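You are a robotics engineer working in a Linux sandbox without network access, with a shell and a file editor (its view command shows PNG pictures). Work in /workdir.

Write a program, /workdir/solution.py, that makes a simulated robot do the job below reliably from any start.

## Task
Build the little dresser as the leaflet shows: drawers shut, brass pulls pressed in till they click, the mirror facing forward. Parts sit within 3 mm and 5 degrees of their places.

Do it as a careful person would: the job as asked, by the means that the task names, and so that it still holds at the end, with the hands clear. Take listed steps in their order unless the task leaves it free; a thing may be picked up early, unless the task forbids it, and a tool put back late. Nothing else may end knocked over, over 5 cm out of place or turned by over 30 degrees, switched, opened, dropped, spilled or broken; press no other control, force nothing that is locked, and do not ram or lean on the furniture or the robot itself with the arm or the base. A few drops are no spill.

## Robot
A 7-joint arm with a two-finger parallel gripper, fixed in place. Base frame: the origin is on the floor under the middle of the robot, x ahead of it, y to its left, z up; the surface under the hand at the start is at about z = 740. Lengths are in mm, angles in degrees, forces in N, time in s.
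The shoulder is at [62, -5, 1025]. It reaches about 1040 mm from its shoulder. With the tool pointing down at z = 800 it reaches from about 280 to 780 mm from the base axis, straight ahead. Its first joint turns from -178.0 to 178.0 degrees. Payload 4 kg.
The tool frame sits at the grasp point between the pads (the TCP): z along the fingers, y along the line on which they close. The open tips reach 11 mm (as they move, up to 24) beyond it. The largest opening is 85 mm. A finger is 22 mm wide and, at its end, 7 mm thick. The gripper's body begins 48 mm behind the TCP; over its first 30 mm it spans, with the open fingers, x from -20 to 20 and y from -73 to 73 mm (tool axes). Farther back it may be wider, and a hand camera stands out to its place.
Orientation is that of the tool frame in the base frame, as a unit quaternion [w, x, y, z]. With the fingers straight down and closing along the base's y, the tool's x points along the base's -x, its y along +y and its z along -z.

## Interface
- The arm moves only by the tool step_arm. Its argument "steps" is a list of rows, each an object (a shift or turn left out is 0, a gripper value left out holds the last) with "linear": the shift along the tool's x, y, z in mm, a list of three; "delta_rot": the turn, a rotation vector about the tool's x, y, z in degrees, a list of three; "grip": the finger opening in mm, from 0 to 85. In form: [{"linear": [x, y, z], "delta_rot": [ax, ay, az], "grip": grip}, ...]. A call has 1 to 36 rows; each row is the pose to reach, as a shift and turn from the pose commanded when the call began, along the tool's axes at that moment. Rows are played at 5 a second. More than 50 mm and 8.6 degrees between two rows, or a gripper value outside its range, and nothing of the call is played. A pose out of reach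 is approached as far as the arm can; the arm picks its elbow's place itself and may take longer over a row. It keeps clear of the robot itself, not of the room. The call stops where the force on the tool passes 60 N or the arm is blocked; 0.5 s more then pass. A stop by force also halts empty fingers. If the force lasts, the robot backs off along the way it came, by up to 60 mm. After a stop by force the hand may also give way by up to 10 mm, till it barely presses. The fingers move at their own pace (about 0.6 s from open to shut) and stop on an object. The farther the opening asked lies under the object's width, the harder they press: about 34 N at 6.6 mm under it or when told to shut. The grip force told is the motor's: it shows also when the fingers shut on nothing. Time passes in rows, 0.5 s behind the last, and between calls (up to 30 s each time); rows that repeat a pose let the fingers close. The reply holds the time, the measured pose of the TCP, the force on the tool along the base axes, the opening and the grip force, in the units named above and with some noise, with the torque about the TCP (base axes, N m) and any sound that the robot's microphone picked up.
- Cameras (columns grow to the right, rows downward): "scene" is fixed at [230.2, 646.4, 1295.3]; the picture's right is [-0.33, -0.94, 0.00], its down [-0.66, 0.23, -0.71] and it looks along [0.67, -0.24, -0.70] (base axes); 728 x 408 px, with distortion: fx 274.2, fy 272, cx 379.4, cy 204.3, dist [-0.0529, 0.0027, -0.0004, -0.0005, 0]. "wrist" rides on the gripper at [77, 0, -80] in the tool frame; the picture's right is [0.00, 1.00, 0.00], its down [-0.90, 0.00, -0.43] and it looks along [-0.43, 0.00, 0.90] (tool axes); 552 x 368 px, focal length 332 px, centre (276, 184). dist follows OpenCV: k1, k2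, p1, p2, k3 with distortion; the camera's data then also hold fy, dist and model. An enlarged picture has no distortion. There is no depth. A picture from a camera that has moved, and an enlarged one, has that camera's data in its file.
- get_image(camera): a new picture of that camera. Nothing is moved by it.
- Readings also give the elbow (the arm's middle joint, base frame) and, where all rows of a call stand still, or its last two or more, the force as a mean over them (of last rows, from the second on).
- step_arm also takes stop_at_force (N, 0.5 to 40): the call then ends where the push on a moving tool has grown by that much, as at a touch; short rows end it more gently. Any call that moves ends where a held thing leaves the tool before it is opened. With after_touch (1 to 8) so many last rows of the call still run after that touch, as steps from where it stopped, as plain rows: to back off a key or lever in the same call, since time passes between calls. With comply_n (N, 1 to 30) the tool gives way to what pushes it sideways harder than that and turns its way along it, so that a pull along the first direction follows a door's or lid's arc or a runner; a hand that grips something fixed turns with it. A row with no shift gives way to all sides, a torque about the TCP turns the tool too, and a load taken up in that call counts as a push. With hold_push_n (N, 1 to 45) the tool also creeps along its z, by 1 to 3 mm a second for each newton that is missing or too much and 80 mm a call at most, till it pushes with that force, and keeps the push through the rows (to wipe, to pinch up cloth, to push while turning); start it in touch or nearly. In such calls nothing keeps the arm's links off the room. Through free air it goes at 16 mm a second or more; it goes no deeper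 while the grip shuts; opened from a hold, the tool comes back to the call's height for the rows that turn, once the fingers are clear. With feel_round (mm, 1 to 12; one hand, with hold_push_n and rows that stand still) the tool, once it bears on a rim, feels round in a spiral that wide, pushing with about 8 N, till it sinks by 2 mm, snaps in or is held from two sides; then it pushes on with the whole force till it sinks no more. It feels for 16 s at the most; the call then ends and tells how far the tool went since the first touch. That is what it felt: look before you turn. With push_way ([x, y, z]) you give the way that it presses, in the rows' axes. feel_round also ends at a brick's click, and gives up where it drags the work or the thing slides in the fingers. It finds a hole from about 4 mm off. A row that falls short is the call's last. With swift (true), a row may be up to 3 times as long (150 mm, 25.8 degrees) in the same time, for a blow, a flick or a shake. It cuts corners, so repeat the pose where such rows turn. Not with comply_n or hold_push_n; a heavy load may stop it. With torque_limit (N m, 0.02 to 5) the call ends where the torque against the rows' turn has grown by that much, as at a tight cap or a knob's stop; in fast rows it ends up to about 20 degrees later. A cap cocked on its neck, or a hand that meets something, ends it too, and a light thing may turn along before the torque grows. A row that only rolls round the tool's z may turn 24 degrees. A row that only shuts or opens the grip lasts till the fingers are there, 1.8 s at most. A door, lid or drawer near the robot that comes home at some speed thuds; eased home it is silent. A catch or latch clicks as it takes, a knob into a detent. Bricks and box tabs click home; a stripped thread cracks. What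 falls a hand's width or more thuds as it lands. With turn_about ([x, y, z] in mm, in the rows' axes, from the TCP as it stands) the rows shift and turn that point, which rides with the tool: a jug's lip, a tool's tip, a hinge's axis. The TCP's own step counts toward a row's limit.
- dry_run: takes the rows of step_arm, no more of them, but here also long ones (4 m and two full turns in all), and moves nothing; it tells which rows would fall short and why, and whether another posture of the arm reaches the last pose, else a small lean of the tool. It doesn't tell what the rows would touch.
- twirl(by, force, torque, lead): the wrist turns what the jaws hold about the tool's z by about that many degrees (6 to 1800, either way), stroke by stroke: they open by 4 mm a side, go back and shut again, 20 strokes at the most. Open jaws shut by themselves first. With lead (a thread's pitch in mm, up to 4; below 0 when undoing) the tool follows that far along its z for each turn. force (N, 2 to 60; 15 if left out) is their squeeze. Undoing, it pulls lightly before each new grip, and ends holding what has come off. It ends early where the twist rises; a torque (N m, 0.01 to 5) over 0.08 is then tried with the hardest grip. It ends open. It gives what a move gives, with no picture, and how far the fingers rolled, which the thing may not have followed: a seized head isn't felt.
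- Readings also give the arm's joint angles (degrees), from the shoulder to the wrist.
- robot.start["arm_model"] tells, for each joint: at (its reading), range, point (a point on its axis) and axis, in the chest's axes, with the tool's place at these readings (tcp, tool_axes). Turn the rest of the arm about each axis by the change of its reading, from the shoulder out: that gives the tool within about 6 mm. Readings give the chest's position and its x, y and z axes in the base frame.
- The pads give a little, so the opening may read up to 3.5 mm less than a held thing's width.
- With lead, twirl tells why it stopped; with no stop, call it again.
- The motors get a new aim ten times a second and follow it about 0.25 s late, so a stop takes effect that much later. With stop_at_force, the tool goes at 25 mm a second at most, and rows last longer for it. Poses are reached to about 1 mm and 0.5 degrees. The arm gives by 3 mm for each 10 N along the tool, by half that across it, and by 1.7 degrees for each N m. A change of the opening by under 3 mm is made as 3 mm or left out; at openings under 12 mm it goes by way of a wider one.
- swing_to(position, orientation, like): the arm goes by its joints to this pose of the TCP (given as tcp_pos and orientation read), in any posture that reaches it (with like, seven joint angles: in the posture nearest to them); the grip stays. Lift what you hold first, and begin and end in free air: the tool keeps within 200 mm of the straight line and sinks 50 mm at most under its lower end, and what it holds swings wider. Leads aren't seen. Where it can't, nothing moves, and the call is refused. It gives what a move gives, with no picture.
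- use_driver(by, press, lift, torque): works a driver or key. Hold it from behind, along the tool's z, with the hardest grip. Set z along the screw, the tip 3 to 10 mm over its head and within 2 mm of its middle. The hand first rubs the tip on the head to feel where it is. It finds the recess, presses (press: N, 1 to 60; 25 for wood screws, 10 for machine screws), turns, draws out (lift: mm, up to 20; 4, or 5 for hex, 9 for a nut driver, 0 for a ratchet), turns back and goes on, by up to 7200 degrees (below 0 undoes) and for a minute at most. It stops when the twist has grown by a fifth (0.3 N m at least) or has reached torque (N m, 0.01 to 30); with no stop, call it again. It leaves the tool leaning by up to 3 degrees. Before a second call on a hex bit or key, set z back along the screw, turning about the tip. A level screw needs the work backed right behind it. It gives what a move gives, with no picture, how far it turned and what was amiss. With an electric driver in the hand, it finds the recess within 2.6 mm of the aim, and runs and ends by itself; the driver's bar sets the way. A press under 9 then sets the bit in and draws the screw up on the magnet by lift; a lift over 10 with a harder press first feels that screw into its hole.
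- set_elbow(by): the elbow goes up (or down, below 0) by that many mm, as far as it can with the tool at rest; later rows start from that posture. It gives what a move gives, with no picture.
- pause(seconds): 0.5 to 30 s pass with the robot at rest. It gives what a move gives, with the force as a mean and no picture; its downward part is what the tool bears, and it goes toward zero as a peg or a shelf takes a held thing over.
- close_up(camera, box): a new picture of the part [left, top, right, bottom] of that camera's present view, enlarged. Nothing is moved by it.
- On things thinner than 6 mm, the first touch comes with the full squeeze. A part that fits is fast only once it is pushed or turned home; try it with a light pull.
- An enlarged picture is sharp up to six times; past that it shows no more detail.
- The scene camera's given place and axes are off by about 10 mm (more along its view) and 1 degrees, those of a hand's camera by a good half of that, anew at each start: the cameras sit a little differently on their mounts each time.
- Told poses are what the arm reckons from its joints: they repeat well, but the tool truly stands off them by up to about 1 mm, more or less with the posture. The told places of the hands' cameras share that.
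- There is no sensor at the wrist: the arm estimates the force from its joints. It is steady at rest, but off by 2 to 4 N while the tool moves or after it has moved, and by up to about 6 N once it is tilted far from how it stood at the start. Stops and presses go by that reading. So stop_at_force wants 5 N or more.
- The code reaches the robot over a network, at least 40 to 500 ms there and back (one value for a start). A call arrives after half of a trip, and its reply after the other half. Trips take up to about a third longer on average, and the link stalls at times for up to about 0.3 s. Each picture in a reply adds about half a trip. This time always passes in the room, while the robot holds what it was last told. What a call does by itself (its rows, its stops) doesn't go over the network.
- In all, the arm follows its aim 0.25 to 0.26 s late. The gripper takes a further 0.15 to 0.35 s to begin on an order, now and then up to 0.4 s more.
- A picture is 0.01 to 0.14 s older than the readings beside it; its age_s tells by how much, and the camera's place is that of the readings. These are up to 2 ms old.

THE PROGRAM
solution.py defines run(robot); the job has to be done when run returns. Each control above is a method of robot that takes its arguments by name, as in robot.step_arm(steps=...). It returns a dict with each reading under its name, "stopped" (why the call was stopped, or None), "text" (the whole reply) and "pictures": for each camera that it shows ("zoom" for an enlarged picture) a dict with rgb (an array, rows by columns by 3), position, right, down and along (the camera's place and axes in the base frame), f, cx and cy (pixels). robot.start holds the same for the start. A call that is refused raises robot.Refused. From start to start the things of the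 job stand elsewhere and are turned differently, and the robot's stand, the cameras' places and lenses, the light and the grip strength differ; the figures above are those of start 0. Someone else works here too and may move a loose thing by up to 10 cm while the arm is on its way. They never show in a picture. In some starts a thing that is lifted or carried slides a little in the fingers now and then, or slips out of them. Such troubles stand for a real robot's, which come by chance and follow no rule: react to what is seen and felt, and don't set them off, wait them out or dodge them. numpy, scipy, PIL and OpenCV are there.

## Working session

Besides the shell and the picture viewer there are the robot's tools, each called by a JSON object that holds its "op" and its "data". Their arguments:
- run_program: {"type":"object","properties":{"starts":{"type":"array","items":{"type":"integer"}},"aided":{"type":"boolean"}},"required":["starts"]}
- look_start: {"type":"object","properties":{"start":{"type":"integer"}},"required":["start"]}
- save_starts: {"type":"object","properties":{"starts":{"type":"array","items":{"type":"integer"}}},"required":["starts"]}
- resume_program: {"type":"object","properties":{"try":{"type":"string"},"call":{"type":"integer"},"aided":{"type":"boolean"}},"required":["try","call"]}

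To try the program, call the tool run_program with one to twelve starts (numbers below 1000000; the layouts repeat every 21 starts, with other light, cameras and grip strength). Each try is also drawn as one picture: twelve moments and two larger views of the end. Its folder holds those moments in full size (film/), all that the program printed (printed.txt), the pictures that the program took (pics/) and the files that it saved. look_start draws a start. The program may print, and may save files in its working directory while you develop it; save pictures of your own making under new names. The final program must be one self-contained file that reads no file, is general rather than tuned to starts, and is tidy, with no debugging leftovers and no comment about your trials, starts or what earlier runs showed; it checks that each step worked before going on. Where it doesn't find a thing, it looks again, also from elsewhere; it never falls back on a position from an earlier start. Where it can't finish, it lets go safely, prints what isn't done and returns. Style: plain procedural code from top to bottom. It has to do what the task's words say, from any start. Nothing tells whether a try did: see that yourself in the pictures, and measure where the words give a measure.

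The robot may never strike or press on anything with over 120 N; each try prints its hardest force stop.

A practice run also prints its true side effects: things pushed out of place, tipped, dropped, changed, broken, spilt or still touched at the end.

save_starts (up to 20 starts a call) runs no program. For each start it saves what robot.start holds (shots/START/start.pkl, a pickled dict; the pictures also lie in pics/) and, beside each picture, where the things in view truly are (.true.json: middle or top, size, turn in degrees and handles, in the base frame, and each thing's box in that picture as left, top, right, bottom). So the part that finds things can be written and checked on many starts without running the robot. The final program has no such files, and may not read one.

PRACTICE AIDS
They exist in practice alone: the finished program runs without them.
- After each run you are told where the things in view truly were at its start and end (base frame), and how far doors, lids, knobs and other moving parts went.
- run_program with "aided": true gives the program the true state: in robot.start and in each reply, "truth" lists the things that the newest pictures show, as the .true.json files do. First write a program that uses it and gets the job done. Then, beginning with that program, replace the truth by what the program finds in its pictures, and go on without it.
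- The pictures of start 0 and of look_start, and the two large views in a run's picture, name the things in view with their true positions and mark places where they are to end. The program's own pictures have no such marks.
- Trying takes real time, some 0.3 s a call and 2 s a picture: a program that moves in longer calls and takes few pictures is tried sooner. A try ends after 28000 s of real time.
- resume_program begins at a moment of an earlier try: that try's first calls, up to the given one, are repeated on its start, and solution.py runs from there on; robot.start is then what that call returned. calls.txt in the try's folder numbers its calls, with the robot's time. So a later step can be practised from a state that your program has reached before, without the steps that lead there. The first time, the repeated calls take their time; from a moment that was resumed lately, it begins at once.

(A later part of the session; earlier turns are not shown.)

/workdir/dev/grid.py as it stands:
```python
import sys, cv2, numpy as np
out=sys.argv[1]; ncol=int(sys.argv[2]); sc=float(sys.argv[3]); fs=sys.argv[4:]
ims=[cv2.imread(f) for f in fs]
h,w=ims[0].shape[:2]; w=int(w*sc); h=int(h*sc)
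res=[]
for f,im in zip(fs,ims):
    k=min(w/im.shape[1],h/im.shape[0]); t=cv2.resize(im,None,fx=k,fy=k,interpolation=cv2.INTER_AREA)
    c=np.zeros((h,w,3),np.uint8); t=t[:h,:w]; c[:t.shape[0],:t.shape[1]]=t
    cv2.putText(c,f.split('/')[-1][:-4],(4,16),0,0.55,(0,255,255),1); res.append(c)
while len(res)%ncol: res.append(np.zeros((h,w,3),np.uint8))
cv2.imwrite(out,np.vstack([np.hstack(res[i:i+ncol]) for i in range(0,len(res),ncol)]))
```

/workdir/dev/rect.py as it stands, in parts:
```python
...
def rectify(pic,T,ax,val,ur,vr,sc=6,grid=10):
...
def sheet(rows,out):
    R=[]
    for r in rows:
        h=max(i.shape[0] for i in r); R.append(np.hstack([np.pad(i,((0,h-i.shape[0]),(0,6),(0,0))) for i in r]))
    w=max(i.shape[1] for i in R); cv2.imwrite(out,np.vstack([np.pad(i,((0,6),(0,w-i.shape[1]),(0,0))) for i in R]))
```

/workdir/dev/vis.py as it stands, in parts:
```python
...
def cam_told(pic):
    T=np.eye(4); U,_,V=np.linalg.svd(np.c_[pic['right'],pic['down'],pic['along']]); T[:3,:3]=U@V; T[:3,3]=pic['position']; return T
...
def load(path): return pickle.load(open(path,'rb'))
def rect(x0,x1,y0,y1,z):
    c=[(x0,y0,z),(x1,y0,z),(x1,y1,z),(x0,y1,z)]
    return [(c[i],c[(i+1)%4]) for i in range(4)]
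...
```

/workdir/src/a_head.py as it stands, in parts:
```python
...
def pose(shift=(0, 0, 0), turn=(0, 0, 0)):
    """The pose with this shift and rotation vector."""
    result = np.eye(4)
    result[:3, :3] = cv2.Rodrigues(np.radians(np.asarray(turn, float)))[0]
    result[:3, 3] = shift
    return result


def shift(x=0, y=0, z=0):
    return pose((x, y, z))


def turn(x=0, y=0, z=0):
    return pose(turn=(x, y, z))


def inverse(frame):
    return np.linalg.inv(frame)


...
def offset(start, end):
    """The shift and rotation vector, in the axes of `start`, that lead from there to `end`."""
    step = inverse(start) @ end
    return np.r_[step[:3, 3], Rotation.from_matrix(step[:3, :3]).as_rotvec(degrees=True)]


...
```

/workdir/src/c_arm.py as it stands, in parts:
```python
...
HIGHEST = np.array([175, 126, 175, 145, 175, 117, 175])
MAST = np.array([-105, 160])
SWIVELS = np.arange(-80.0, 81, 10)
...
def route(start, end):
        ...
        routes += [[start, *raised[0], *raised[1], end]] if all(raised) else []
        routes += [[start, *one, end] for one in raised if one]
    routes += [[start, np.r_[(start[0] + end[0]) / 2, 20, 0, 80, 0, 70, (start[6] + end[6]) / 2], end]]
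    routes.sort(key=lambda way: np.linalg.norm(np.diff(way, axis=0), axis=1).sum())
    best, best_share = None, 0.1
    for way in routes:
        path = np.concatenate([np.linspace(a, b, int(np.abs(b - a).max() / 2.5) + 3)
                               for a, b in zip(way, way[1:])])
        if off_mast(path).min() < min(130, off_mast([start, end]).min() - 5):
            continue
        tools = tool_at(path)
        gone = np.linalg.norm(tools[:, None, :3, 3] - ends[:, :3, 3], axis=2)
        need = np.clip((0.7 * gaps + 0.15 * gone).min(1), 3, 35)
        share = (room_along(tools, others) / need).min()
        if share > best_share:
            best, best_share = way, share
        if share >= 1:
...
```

{"op": "run_program", "data": {"starts": [5,13,16], "aided": true}}

```text
start 5: the program ran to its end; ended at 116 s after 62 calls; force stops 0; side effects: none; picture: runs/011_start5/film.png
truly, at the start (base frame, mm): dresser plinth middle [432.0, -27.0, 751.0], turned 25.0 degrees; left dresser side middle [567.0, 210.0, 821.0], turned -95.0 degrees; right dresser side middle [563.0, 153.0, 821.0], turned -95.0 degrees; back panel middle [571.0, 281.0, 810.0], turned -5.0 degrees; little drawer middle [318.0, -283.0, 760.0], turned -89.0 degrees; little drawer middle [479.0, -275.0, 760.0], turned -97.0 degrees; little drawer middle [465.0, -477.0, 760.0], turned 172.0 degrees; dresser top middle [345.0, 332.0, 758.0], turned 79.0 degrees; mirror post middle [670.0, -283.0, 793.0], turned -60.0 degrees; mirror post middle [695.0, -326.0, 793.0], turned -60.0 degrees; framed mirror middle [576.0, 341.0, 796.0], turned -5.0 degrees; brass pull middle [695.0, -117.0, 755.0], turned -114.0 degrees; brass pull middle [662.0, -190.0,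 755.0], turned -114.0 degrees; panel rack middle [568.0, 245.0, 750.0], turned -95.0 degrees; knob holder middle [679.0, -154.0, 746.0], turned -114.0 degrees; dresser leaflet middle [835.0, -98.0, 873.0], turned -90.0 degrees
truly, at the end (base frame, mm): dresser plinth middle [432.0, -27.0, 751.0], turned 25.0 degrees; left dresser side middle [567.0, 210.0, 821.0], turned -95.0 degrees; right dresser side middle [563.0, 153.0, 821.0], turned -95.0 degrees; back panel middle [571.0, 281.0, 810.0], turned -5.0 degrees; little drawer middle [318.0, -283.0, 760.0], turned -89.0 degrees; little drawer middle [479.0, -275.0, 760.0], turned -97.0 degrees; little drawer middle [465.0, -477.0, 760.0], turned 172.0 degrees; dresser top middle [345.0, 332.0, 758.0], turned 79.0 degrees; mirror post middle [670.0, -283.0, 793.0], turned -60.0 degrees; mirror post middle [695.0, -326.0, 793.0], turned -60.0 degrees; framed mirror middle [576.0, 341.0, 796.0], turned -5.0 degrees; panel rack middle [568.0, 245.0, 750.0], turned -95.0 degrees
survey no clear way for the arm [ 104.  503. 1119.] [47.7, 0.8, -37.6, 89.4, 0.9, 69.3, -0.4]
plinth a pose is out of reach [391. -84. 951.] [4.3, 22.3, 0.0, 78.9, 0.2, 78.2, -8.5]
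scenecam a pose is out of reach [ 480.  100. 1250.] [39.6, 19.5, 1.3, 83.8, -6.4, 90.5, -22.6]
into a pose is out of reach [  58.  492. 1296.] [39.6, 19.5, 1.3, 83.8, -6.4, 90.5, -22.6]
time: 115.6
tcp_pos: [330.3, 259.8, 1049.9]
orientation: [0.016, 0.983, 0.129, -0.13]
wrist_force: [0.4, 2.4, -0.7]
mean force: [0.25, 2.4, -0.82]
ft_torque: [-0.12, 0.03, 0.14]
gripper_width: 85.3
grip_force: 0.1
joint angles: [39.6, 19.5, 1.3, 83.8, -6.4, 90.5, -22.6]
elbow: [171.9, 85.9, 1420.9]

99.24257326126099 115.6

start 13: the program ran to its end; ended at 128 s after 70 calls; force stops 0; side effects: none; picture: runs/011_start13/film.png
truly, at the start (base frame, mm): dresser plinth middle [410.0, 447.0, 751.0], turned 55.0 degrees; left dresser side middle [264.0, 622.0, 821.0], turned -58.0 degrees; right dresser side middle [295.0, 574.0, 821.0], turned -58.0 degrees; back panel middle [225.0, 682.0, 810.0], turned 32.0 degrees; little drawer middle [445.0, 128.0, 760.0], turned -49.0 degrees; little drawer middle [553.0, 256.0, 760.0], turned -45.0 degrees; little drawer middle [689.0, 22.0, 760.0], turned -153.0 degrees; dresser top middle [34.0, 522.0, 758.0], turned -65.0 degrees; mirror post middle [795.0, 271.0, 793.0], turned -76.0 degrees; mirror post middle [807.0, 222.0, 793.0], turned -76.0 degrees; framed mirror middle [193.0, 732.0, 796.0], turned 32.0 degrees; brass pull middle [605.0, 353.0, 755.0], turned -40.0 degrees; brass pull middle [636.0, 327.0, 755.0], turned -40.0 degrees; brass pull middle [666.0, 302.0, 755.0], turned -40.0 degrees; panel rack middle [244.0, 651.0, 750.0], turned -58.0 degrees
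truly, at the end (base frame, mm): dresser plinth middle [410.0, 447.0, 751.0], turned 55.0 degrees; left dresser side middle [264.0, 622.0, 821.0], turned -58.0 degrees; right dresser side middle [295.0, 574.0, 821.0], turned -58.0 degrees; back panel middle [225.0, 682.0, 810.0], turned 32.0 degrees; little drawer middle [445.0, 128.0, 760.0], turned -49.0 degrees; little drawer middle [553.0, 256.0, 760.0], turned -45.0 degrees; little drawer middle [689.0, 22.0, 760.0], turned -153.0 degrees; dresser top middle [34.0, 522.0, 758.0], turned -65.0 degrees; mirror post middle [795.0, 271.0, 793.0], turned -76.0 degrees; mirror post middle [807.0, 222.0, 793.0], turned -76.0 degrees; framed mirror middle [193.0, 732.0, 796.0], turned 32.0 degrees; brass pull middle [605.0, 353.0, 755.0], turned -40.0 degrees; brass pull middle [636.0, 327.0, 755.0], turned -40.0 degrees; brass pull middle [666.0, 302.0, 755.0], turned -40.0 degrees
survey no clear way for the arm [ 104.  503. 1119.] [38.9, 1.5, -46.3, 88.9, 0.8, 69.7, -0.1]
plinth a pose is out of reach [ 412.  563. 1044.] [42.0, 37.2, -1.4, 62.4, 1.1, 80.1, -36.5]
plinth a pose is out of reach [445. 448. 977.] [53.7, 37.5, 0.1, 61.7, -0.5, 80.6, 88.4]
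scenecam the arm refused a move: it found no way there; nothing moved [ 480.  100. 1250.] [2.1, 47.1, -37.7, 72.1, -23.7, 98.8, 31.9]
time: 127.9
tcp_pos: [219.9, 644.9, 1451.4]
orientation: [-0.353, 0.645, 0.506, 0.451]
wrist_force: [-0.7, 2.0, 1.9]
mean force: [-0.71, 1.99, 1.87]
ft_torque: [-0.51, -0.39, -0.15]
gripper_width: 85.3
grip_force: 0.0
joint angles: [56.9, 13.3, -28.2, 55.2, 14.6, 43.3, -7.7]
elbow: [116.0, 74.9, 143
107.7707781791687 127.9

start 16: the program ran to its end; ended at 127 s after 67 calls; force stops 0; side effects: none; picture: runs/011_start16/film.png
truly, at the start (base frame, mm): dresser plinth middle [530.0, -23.0, 751.0], turned -115.0 degrees; left dresser side middle [568.0, 256.0, 821.0], turned -85.0 degrees; right dresser side middle [573.0, 199.0, 821.0], turned -85.0 degrees; back panel middle [559.0, 327.0, 810.0], turned 5.0 degrees; little drawer middle [292.0, -179.0, 760.0], turned -95.0 degrees; little drawer middle [442.0, -267.0, 760.0], turned -91.0 degrees; little drawer middle [343.0, -490.0, 760.0], turned 154.0 degrees; dresser top middle [355.0, 307.0, 758.0], turned -87.0 degrees; mirror post middle [626.0, -362.0, 793.0], turned -113.0 degrees; mirror post middle [607.0, -408.0, 793.0], turned -113.0 degrees; framed mirror middle [554.0, 387.0, 796.0], turned 5.0 degrees; brass pull middle [586.0, -217.0, 755.0], turned -98.0 degrees; brass pull middle [581.0, -256.0, 755.0], turned -98.0 degrees; brass pull middle [576.0, -296.0, 755.0], turned -98.0 degrees; knob holder middle [581.0, -256.0, 746.0], turned -98.0 degrees; post holder middle [616.0, -385.0, 748.0], turned -113.0 degrees
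truly, at the end (base frame, mm): dresser plinth middle [530.0, -23.0, 751.0], turned -115.0 degrees; left dresser side middle [568.0, 256.0, 821.0], turned -85.0 degrees; right dresser side middle [573.0, 199.0, 821.0], turned -85.0 degrees; back panel middle [559.0, 327.0, 810.0], turned 5.0 degrees; little drawer middle [292.0, -179.0, 760.0], turned -95.0 degrees; little drawer middle [442.0, -267.0, 760.0], turned -91.0 degrees; little drawer middle [343.0, -490.0, 760.0], turned 154.0 degrees; dresser top middle [355.0, 307.0, 758.0], turned -87.0 degrees; mirror post middle [626.0, -362.0, 793.0], turned -113.0 degrees; mirror post middle [607.0, -408.0, 793.0], turned -113.0 degrees; framed mirror middle [554.0, 387.0, 796.0], turned 5.0 degrees; brass pull middle [586.0, -217.0, 755.0], turned -98.0 degrees; brass pull middle [581.0, -256.0, 755.0], turned -98.0 degrees; brass pull middle [576.0, -296.0, 755.0], turned -98.0 degrees
survey no clear way for the arm [ 104.  503. 1119.] [49.7, 1.0, -35.7, 89.1, 0.9, 69.8, -0.4]
scenecam a pose is out of reach [ 480.  100. 1250.] [38.7, 19.5, -0.2, 83.8, -6.0, 90.4, -23.2]
time: 126.9
tcp_pos: [221.4, 490.4, 1294.4]
orientation: [-0.335, 0.664, 0.481, 0.465]
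wrist_force: [-0.9, 0.0, 0.3]
mean force: [-0.81, -0.02, 0.34]
ft_torque: [0.11, -0.16, -0.13]
gripper_width: 85.1
grip_force: 0.2
joint angles: [109.2, -14.8, 27.4, 109.1, 44.0, 18.2, -39.7]
elbow: [100.0, -96.9,
110.11217617988586 126.9
```

```bash
cd /workdir && python3 - <<'E'
import pickle,cv2,numpy as np
ims=[]
for s in (5,13,16):
    L=pickle.load(open(f'runs/011_start{s}/log.pkl','rb'))
    p=[l for l in L if l['tag']=='mast'][0]
    im=(255*(p['rgb'][:,:,::-1]/255.)**0.6).astype(np.uint8).copy()
    def pr(P):
        P=np.array(P,float)-p['position']; z=P@p['along']; return (int(p['cx']+p['f']*(P@p['right'])/z),int(p['cy']+p['f']*(P@p['down'])/z))
    for c in ((-45,160),(60,0)):
        cv2.line(im,pr((*c,740)),pr((*c,1000)),(0,255,255),1)
    ims.append(im)
    for l in L[:3]+L[10:14]:
        C=np.eye(4); C[:3,:3]=np.c_[l['right'],l['down'],l['along']]; C[:3,3]=l['position']
        exec(open('src/a_head.py').read()); M=shift(77, 0, -80) @ turn(y=-25.5) @ turn(z=90)
        T=C@inverse(M)
        print(s,np.round(T[:3,3]-l['tcp'],1) if l['tcp'] is not None else None,np.round(offset(l['aim'],T),2))
cv2.imwrite('dev/g1.png',np.hstack(ims))
E
```

```text
5 None [ 0.32  0.38 -0.15  0.19  0.05 -0.  ]
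5 None [ 0.26  0.23 -0.05  0.21 -0.07  0.08]
5 None [ 0.23 -0.05  0.47  0.02 -0.08 -0.12]
5 None [-0.23 -0.08 -0.1  -0.06 -0.04 -0.24]
5 None [ 0.02  0.34  0.12 -0.   -0.07 -0.17]
5 None [-0.03  0.32  0.26 -0.07  0.1  -0.02]
5 None [ 0.03  0.22  0.08  0.01 -0.05  0.24]
13 None [-0.33  0.3   0.21  0.05 -0.15  0.09]
13 None [-0.2   0.65 -0.12  0.15 -0.08 -0.26]
13 None [-1.1   0.82 -0.35  0.24  0.03 -0.03]
13 None [0.03 0.03 0.11 0.1  0.05 0.22]
13 None [ 0.03 -0.22  0.57  0.06 -0.03  0.08]
13 None [-0.2  -0.16  0.56 -0.18  0.13  0.13]
13 None [-0.13  0.15  0.17  0.04 -0.14 -0.19]
16 None [-0.29 -0.3  -0.19 -0.07 -0.12  0.13]
16 None [-0.56 -0.16  0.11 -0.04 -0.15  0.11]
16 None [-0.2  -0.08  0.23  0.14 -0.17  0.24]
16 None [-0.33  0.31 -0.01 -0.04  0.23  0.11]
16 None [-1.12  0.33 -0.09  0.01 -0.06 -0.18]
16 None [-1.   -0.07 -0.01 -0.05 -0.24  0.17]
16 None [-0.23  0.12 -0.16 -0.04 -0.06  0.06]
```

View /workdir/dev/g1.png

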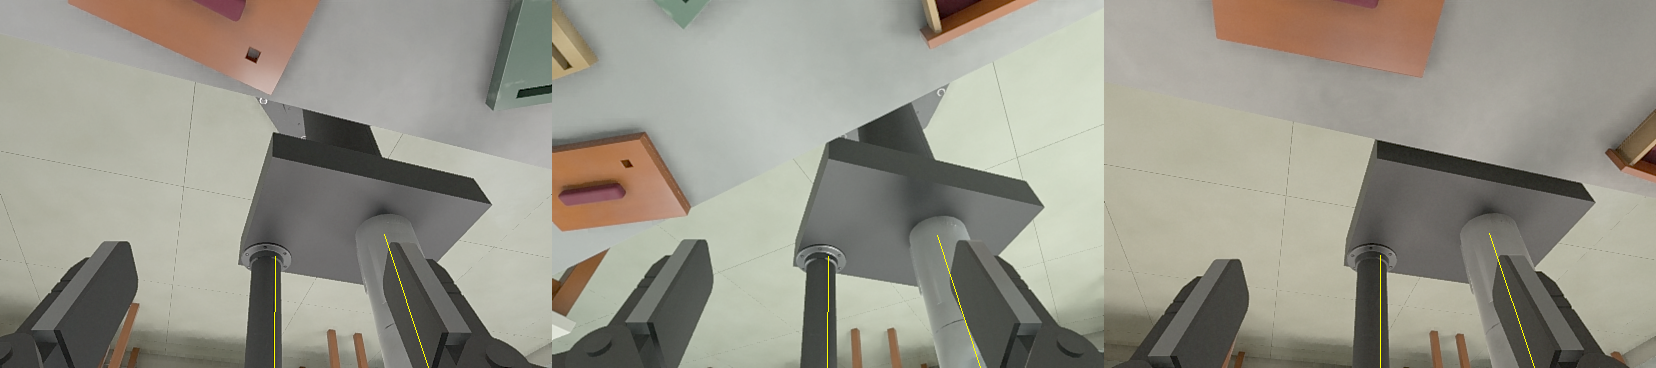

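```bash
cd /workdir && sed -i 's/MAST = np.array(\[-105, 160\])/MAST = np.array([-110, 175])/; s/if off_mast(path).min() < min(130, off_mast(\[start, end\]).min() - 5):/if off_mast(path).min() < min(110, off_mast(start)[0] - 5):/' src/c_arm.py && python3 - <<'E'
import pickle,cv2,numpy as np
rows=[]
for s in (5,13):
    L=[l for l in pickle.load(open(f'runs/011_start{s}/log.pkl','rb')) if l['tag']=='survey']
    ims=[cv2.resize(l['rgb'][:,:,::-1],None,fx=.7,fy=.7,interpolation=cv2.INTER_AREA) for l in L]
    ims=ims[:5][::-1]+[ims[0]*0]+ims[5:]
    rows+= [np.hstack(ims[5:]),np.hstack(ims[:5])]
cv2.imwrite('dev/g1.png',np.vstack(rows))
E
```

```text
(no output)
```

View /workdir/dev/g1.png

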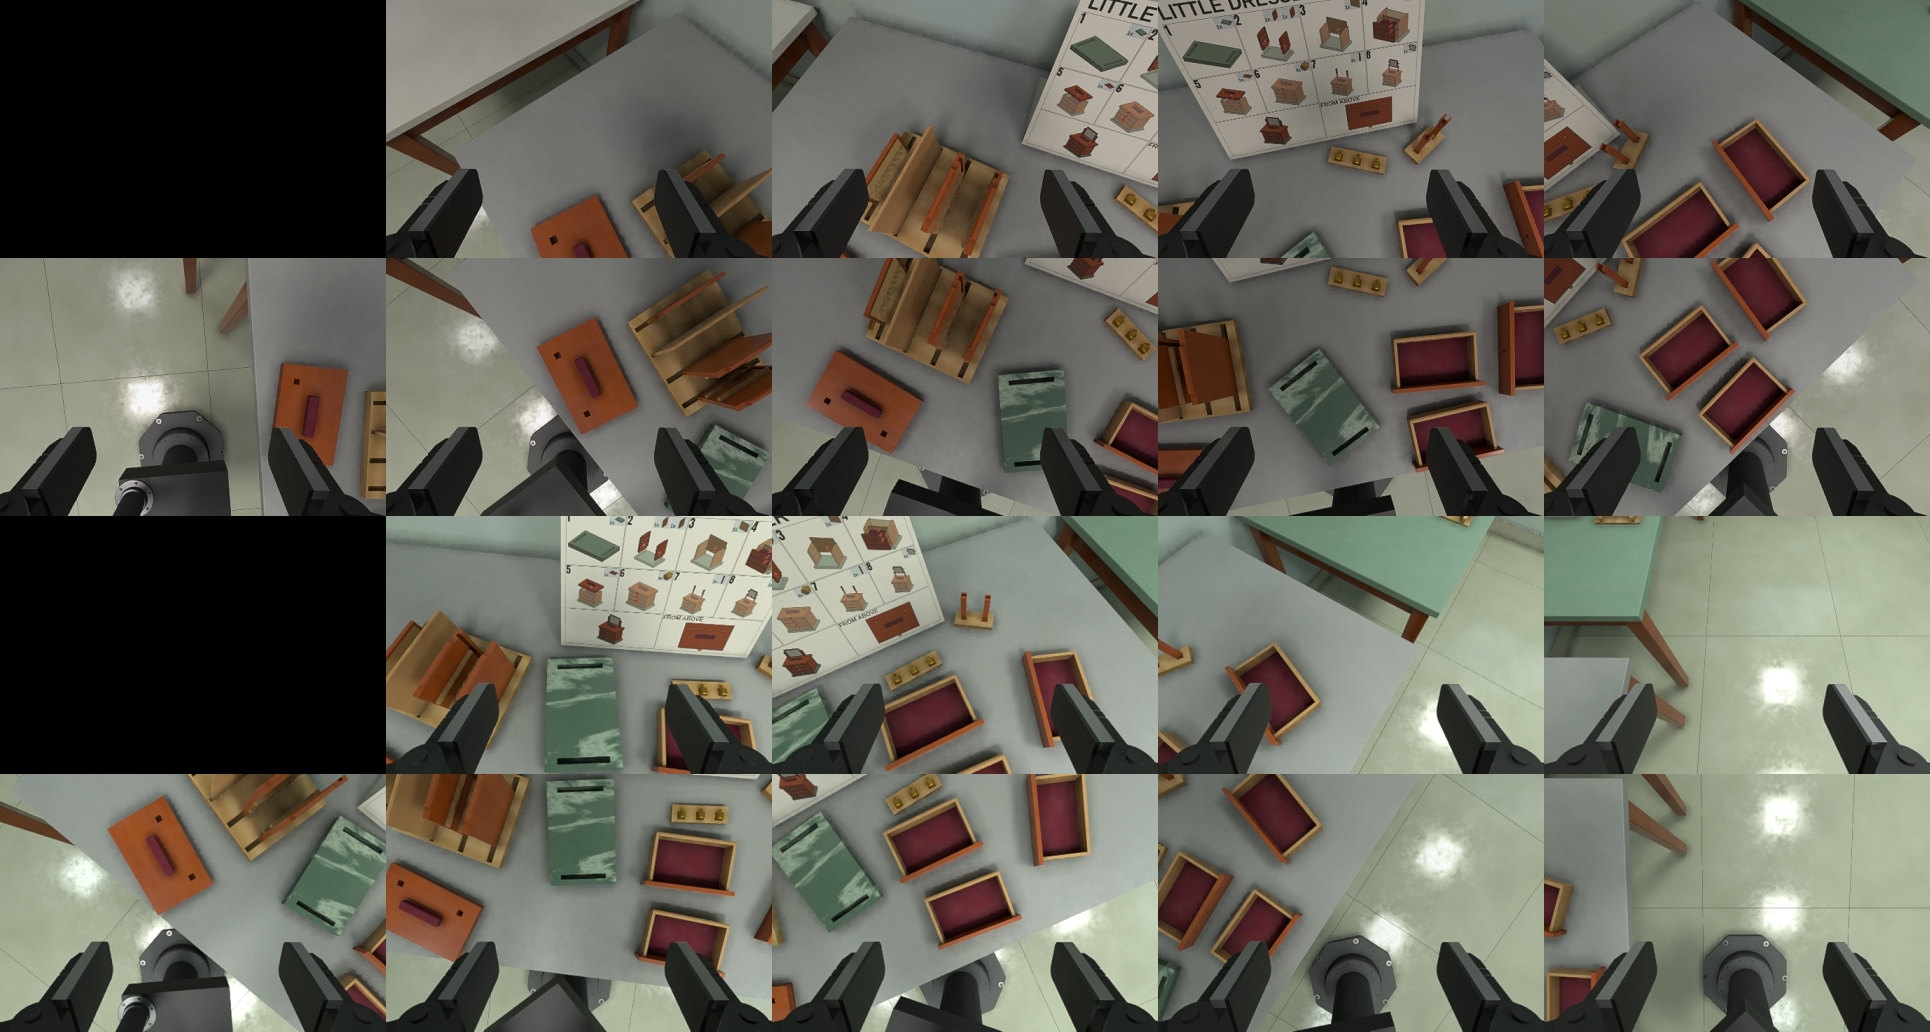

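```bash
cd /workdir && python3 - <<'E'
import pickle,cv2,numpy as np
tiles=[]
for s in range(20):
    st=pickle.load(open(f'shots/{s}/start.pkl','rb')); im=cv2.GaussianBlur(st['pictures']['wrist']['rgb'].astype(np.float32),(0,0),1)
    L=np.log(im+6); a=L[...,0]-L[...,1]; b=L[...,1]-L[...,2]
    ix=np.clip(((a+0.5)*180).astype(int),0,339); iy=np.clip(((1.6-b)*110).astype(int),0,229)
    H=np.zeros((230,340)); C=np.zeros((230,340,3)); np.add.at(H,(iy,ix),1); np.add.at(C,(iy,ix),im)
    col=C/np.maximum(H,1)[...,None]; col=col/np.maximum(col.max(2,keepdims=True),1)
    t=(col*np.clip(np.log1p(H)/5,0,1)[...,None]*255).astype(np.uint8)[:,:,::-1].copy()
    for v in (-0.25,0,.25,.5,.75,1,1.25): cv2.line(t,(int((v+.5)*180),0),(int((v+.5)*180),229),(70,70,70) if v else (130,130,130),1)
    for v in (-.25,0,.25,.5,.75,1,1.25): cv2.line(t,(0,int((1.6-v)*110)),(339,int((1.6-v)*110)),(70,70,70) if v else (130,130,130),1)
    cv2.putText(t,str(s),(3,14),0,.5,(0,255,255)); tiles.append(t)
cv2.imwrite('dev/g1.png',np.vstack([np.hstack(tiles[i:i+5]) for i in range(0,20,5)]))
E
python3 dev/grid.py dev/g2.png 5 0.62 $(for s in $(seq 0 19); do echo shots/$s/pics/000_wrist.png; done)
```

```text
(no output)
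```

View /workdir/dev/g1.png

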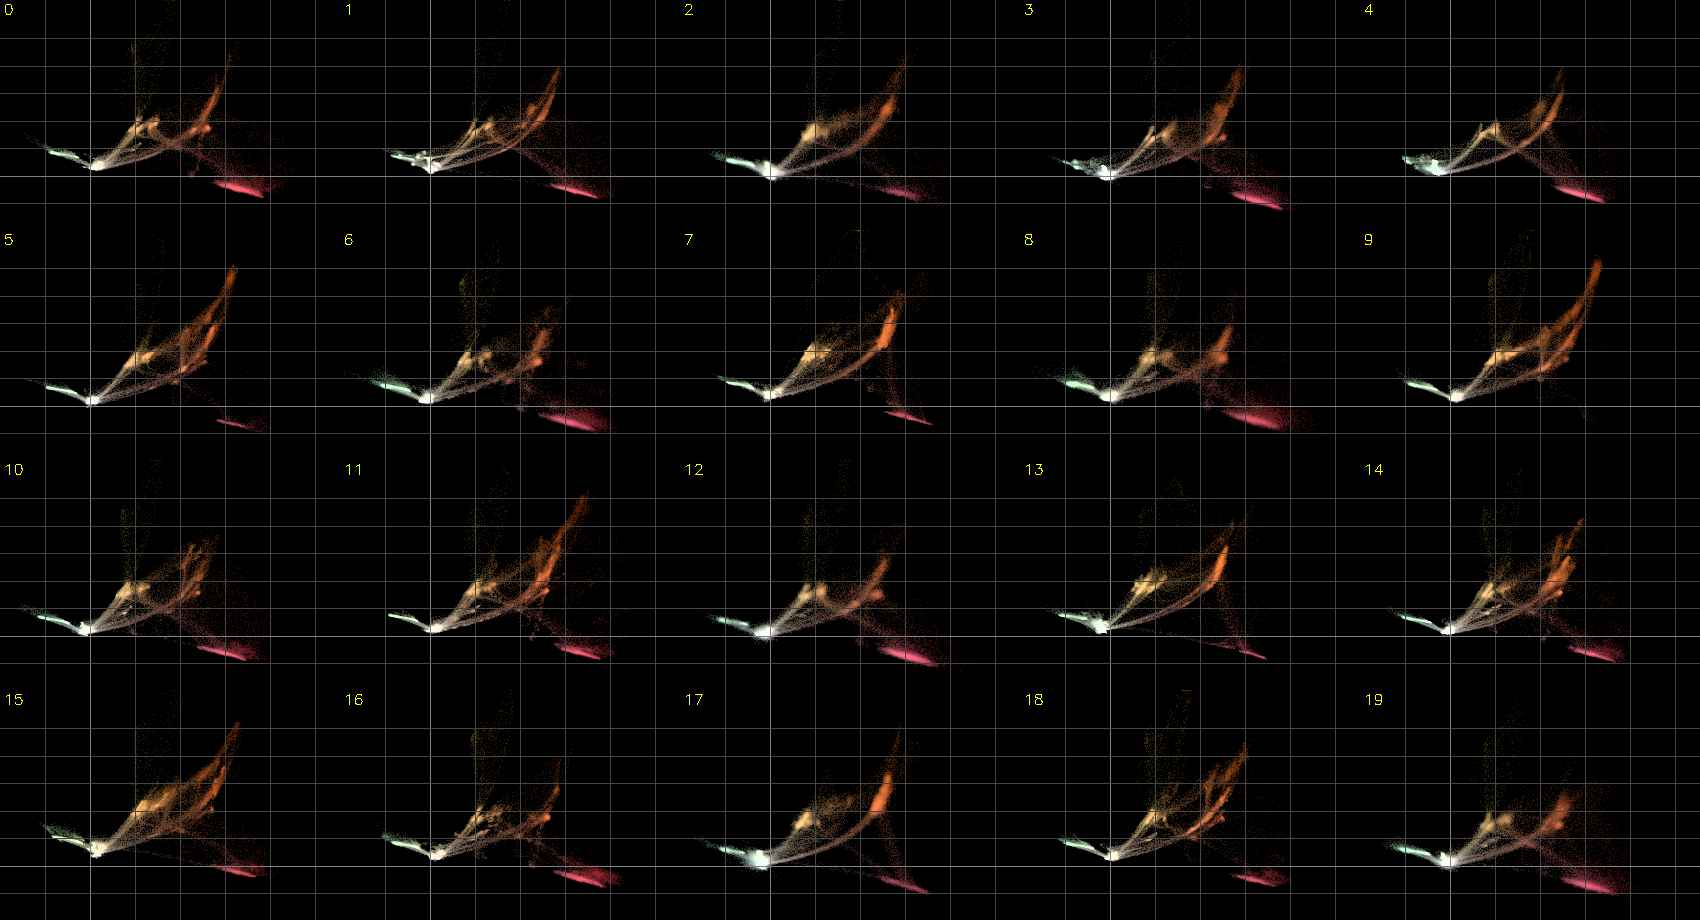

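View /workdir/dev/g2.png

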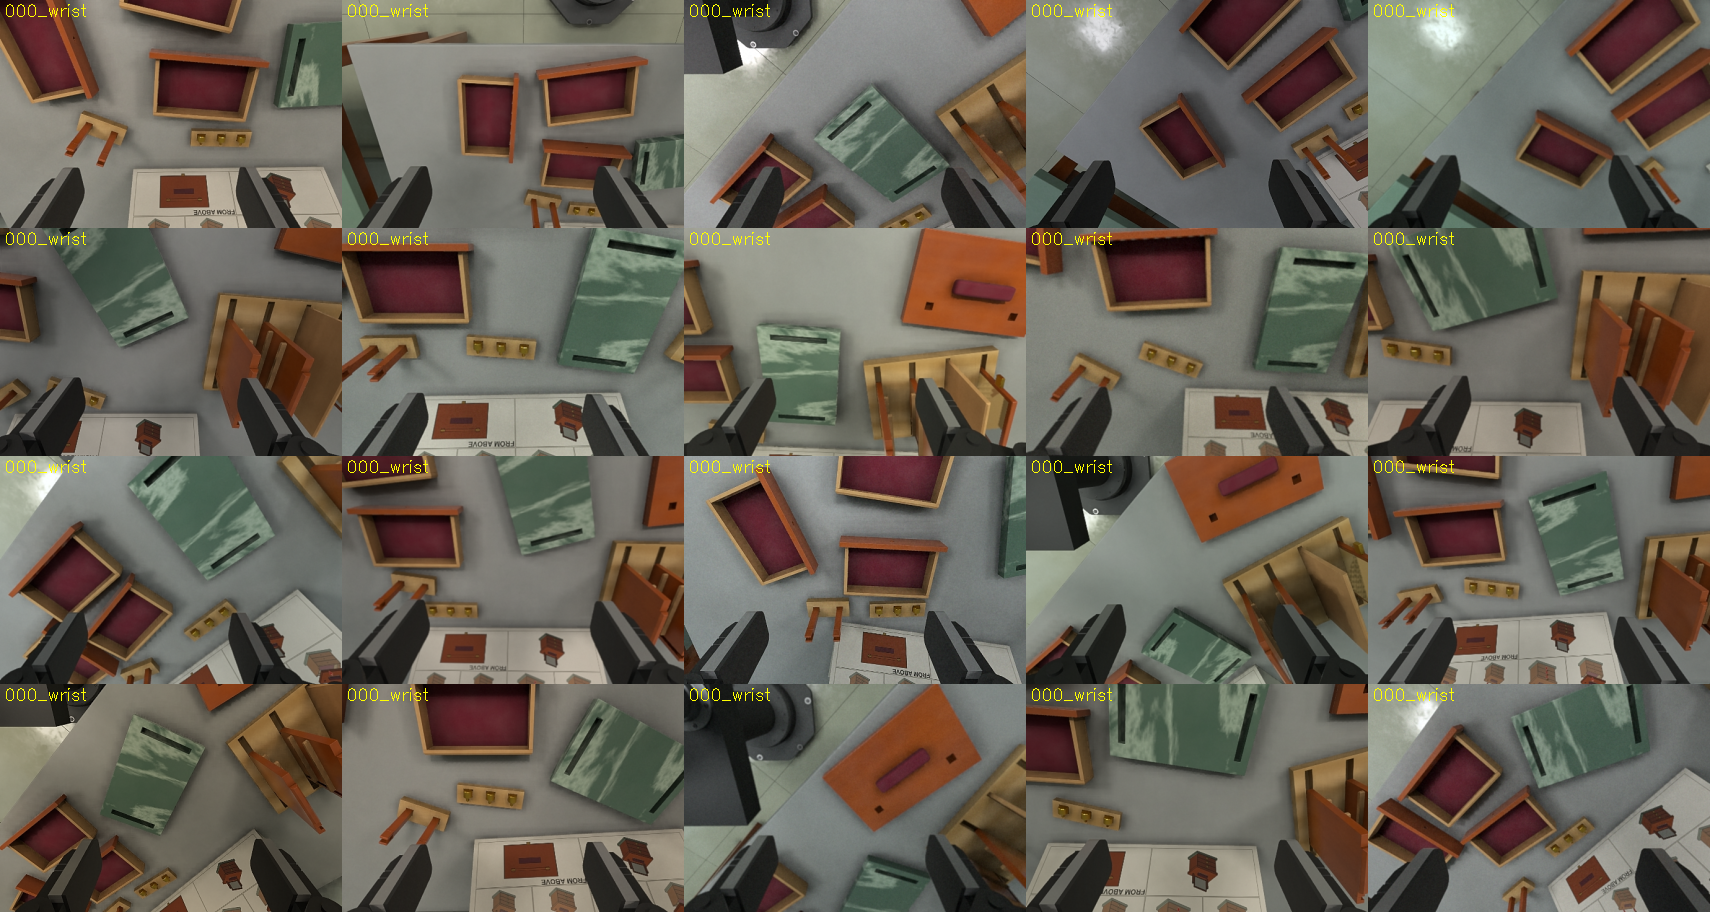

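```bash
cd /workdir && cat > dev/t_leaf.py <<'E'
exec(open('dev/rect.py').read())
Lg=pickle.load(open('runs/011_start5/log.pkl','rb'))
print([t for l in Lg for t in l['truth'] if 'leaflet' in t['name']][0])
rows=[]
for i in (6,7):
    p=Lg[i]; p['cam']=cam_told(p)
    T=pose((835-96.5,-98,740),(0,0,-90))@pose(rv=(-26.8,0,0))
    rows.append(rectify(p,T,1,0,(-240,240),(-30,320),sc=1.9,grid=40))
sheet([rows],'dev/g1.png')
E
python3 dev/t_leaf.py
```

```text
{'name': 'dresser leaflet', 'centre': [835.0, -98.0, 873.0], 'size': [420.0, 193.0, 265.0], 'yaw': -90.0, 'tilt': 0, 'foot_top_z': [740.0, 1005.0]}
```

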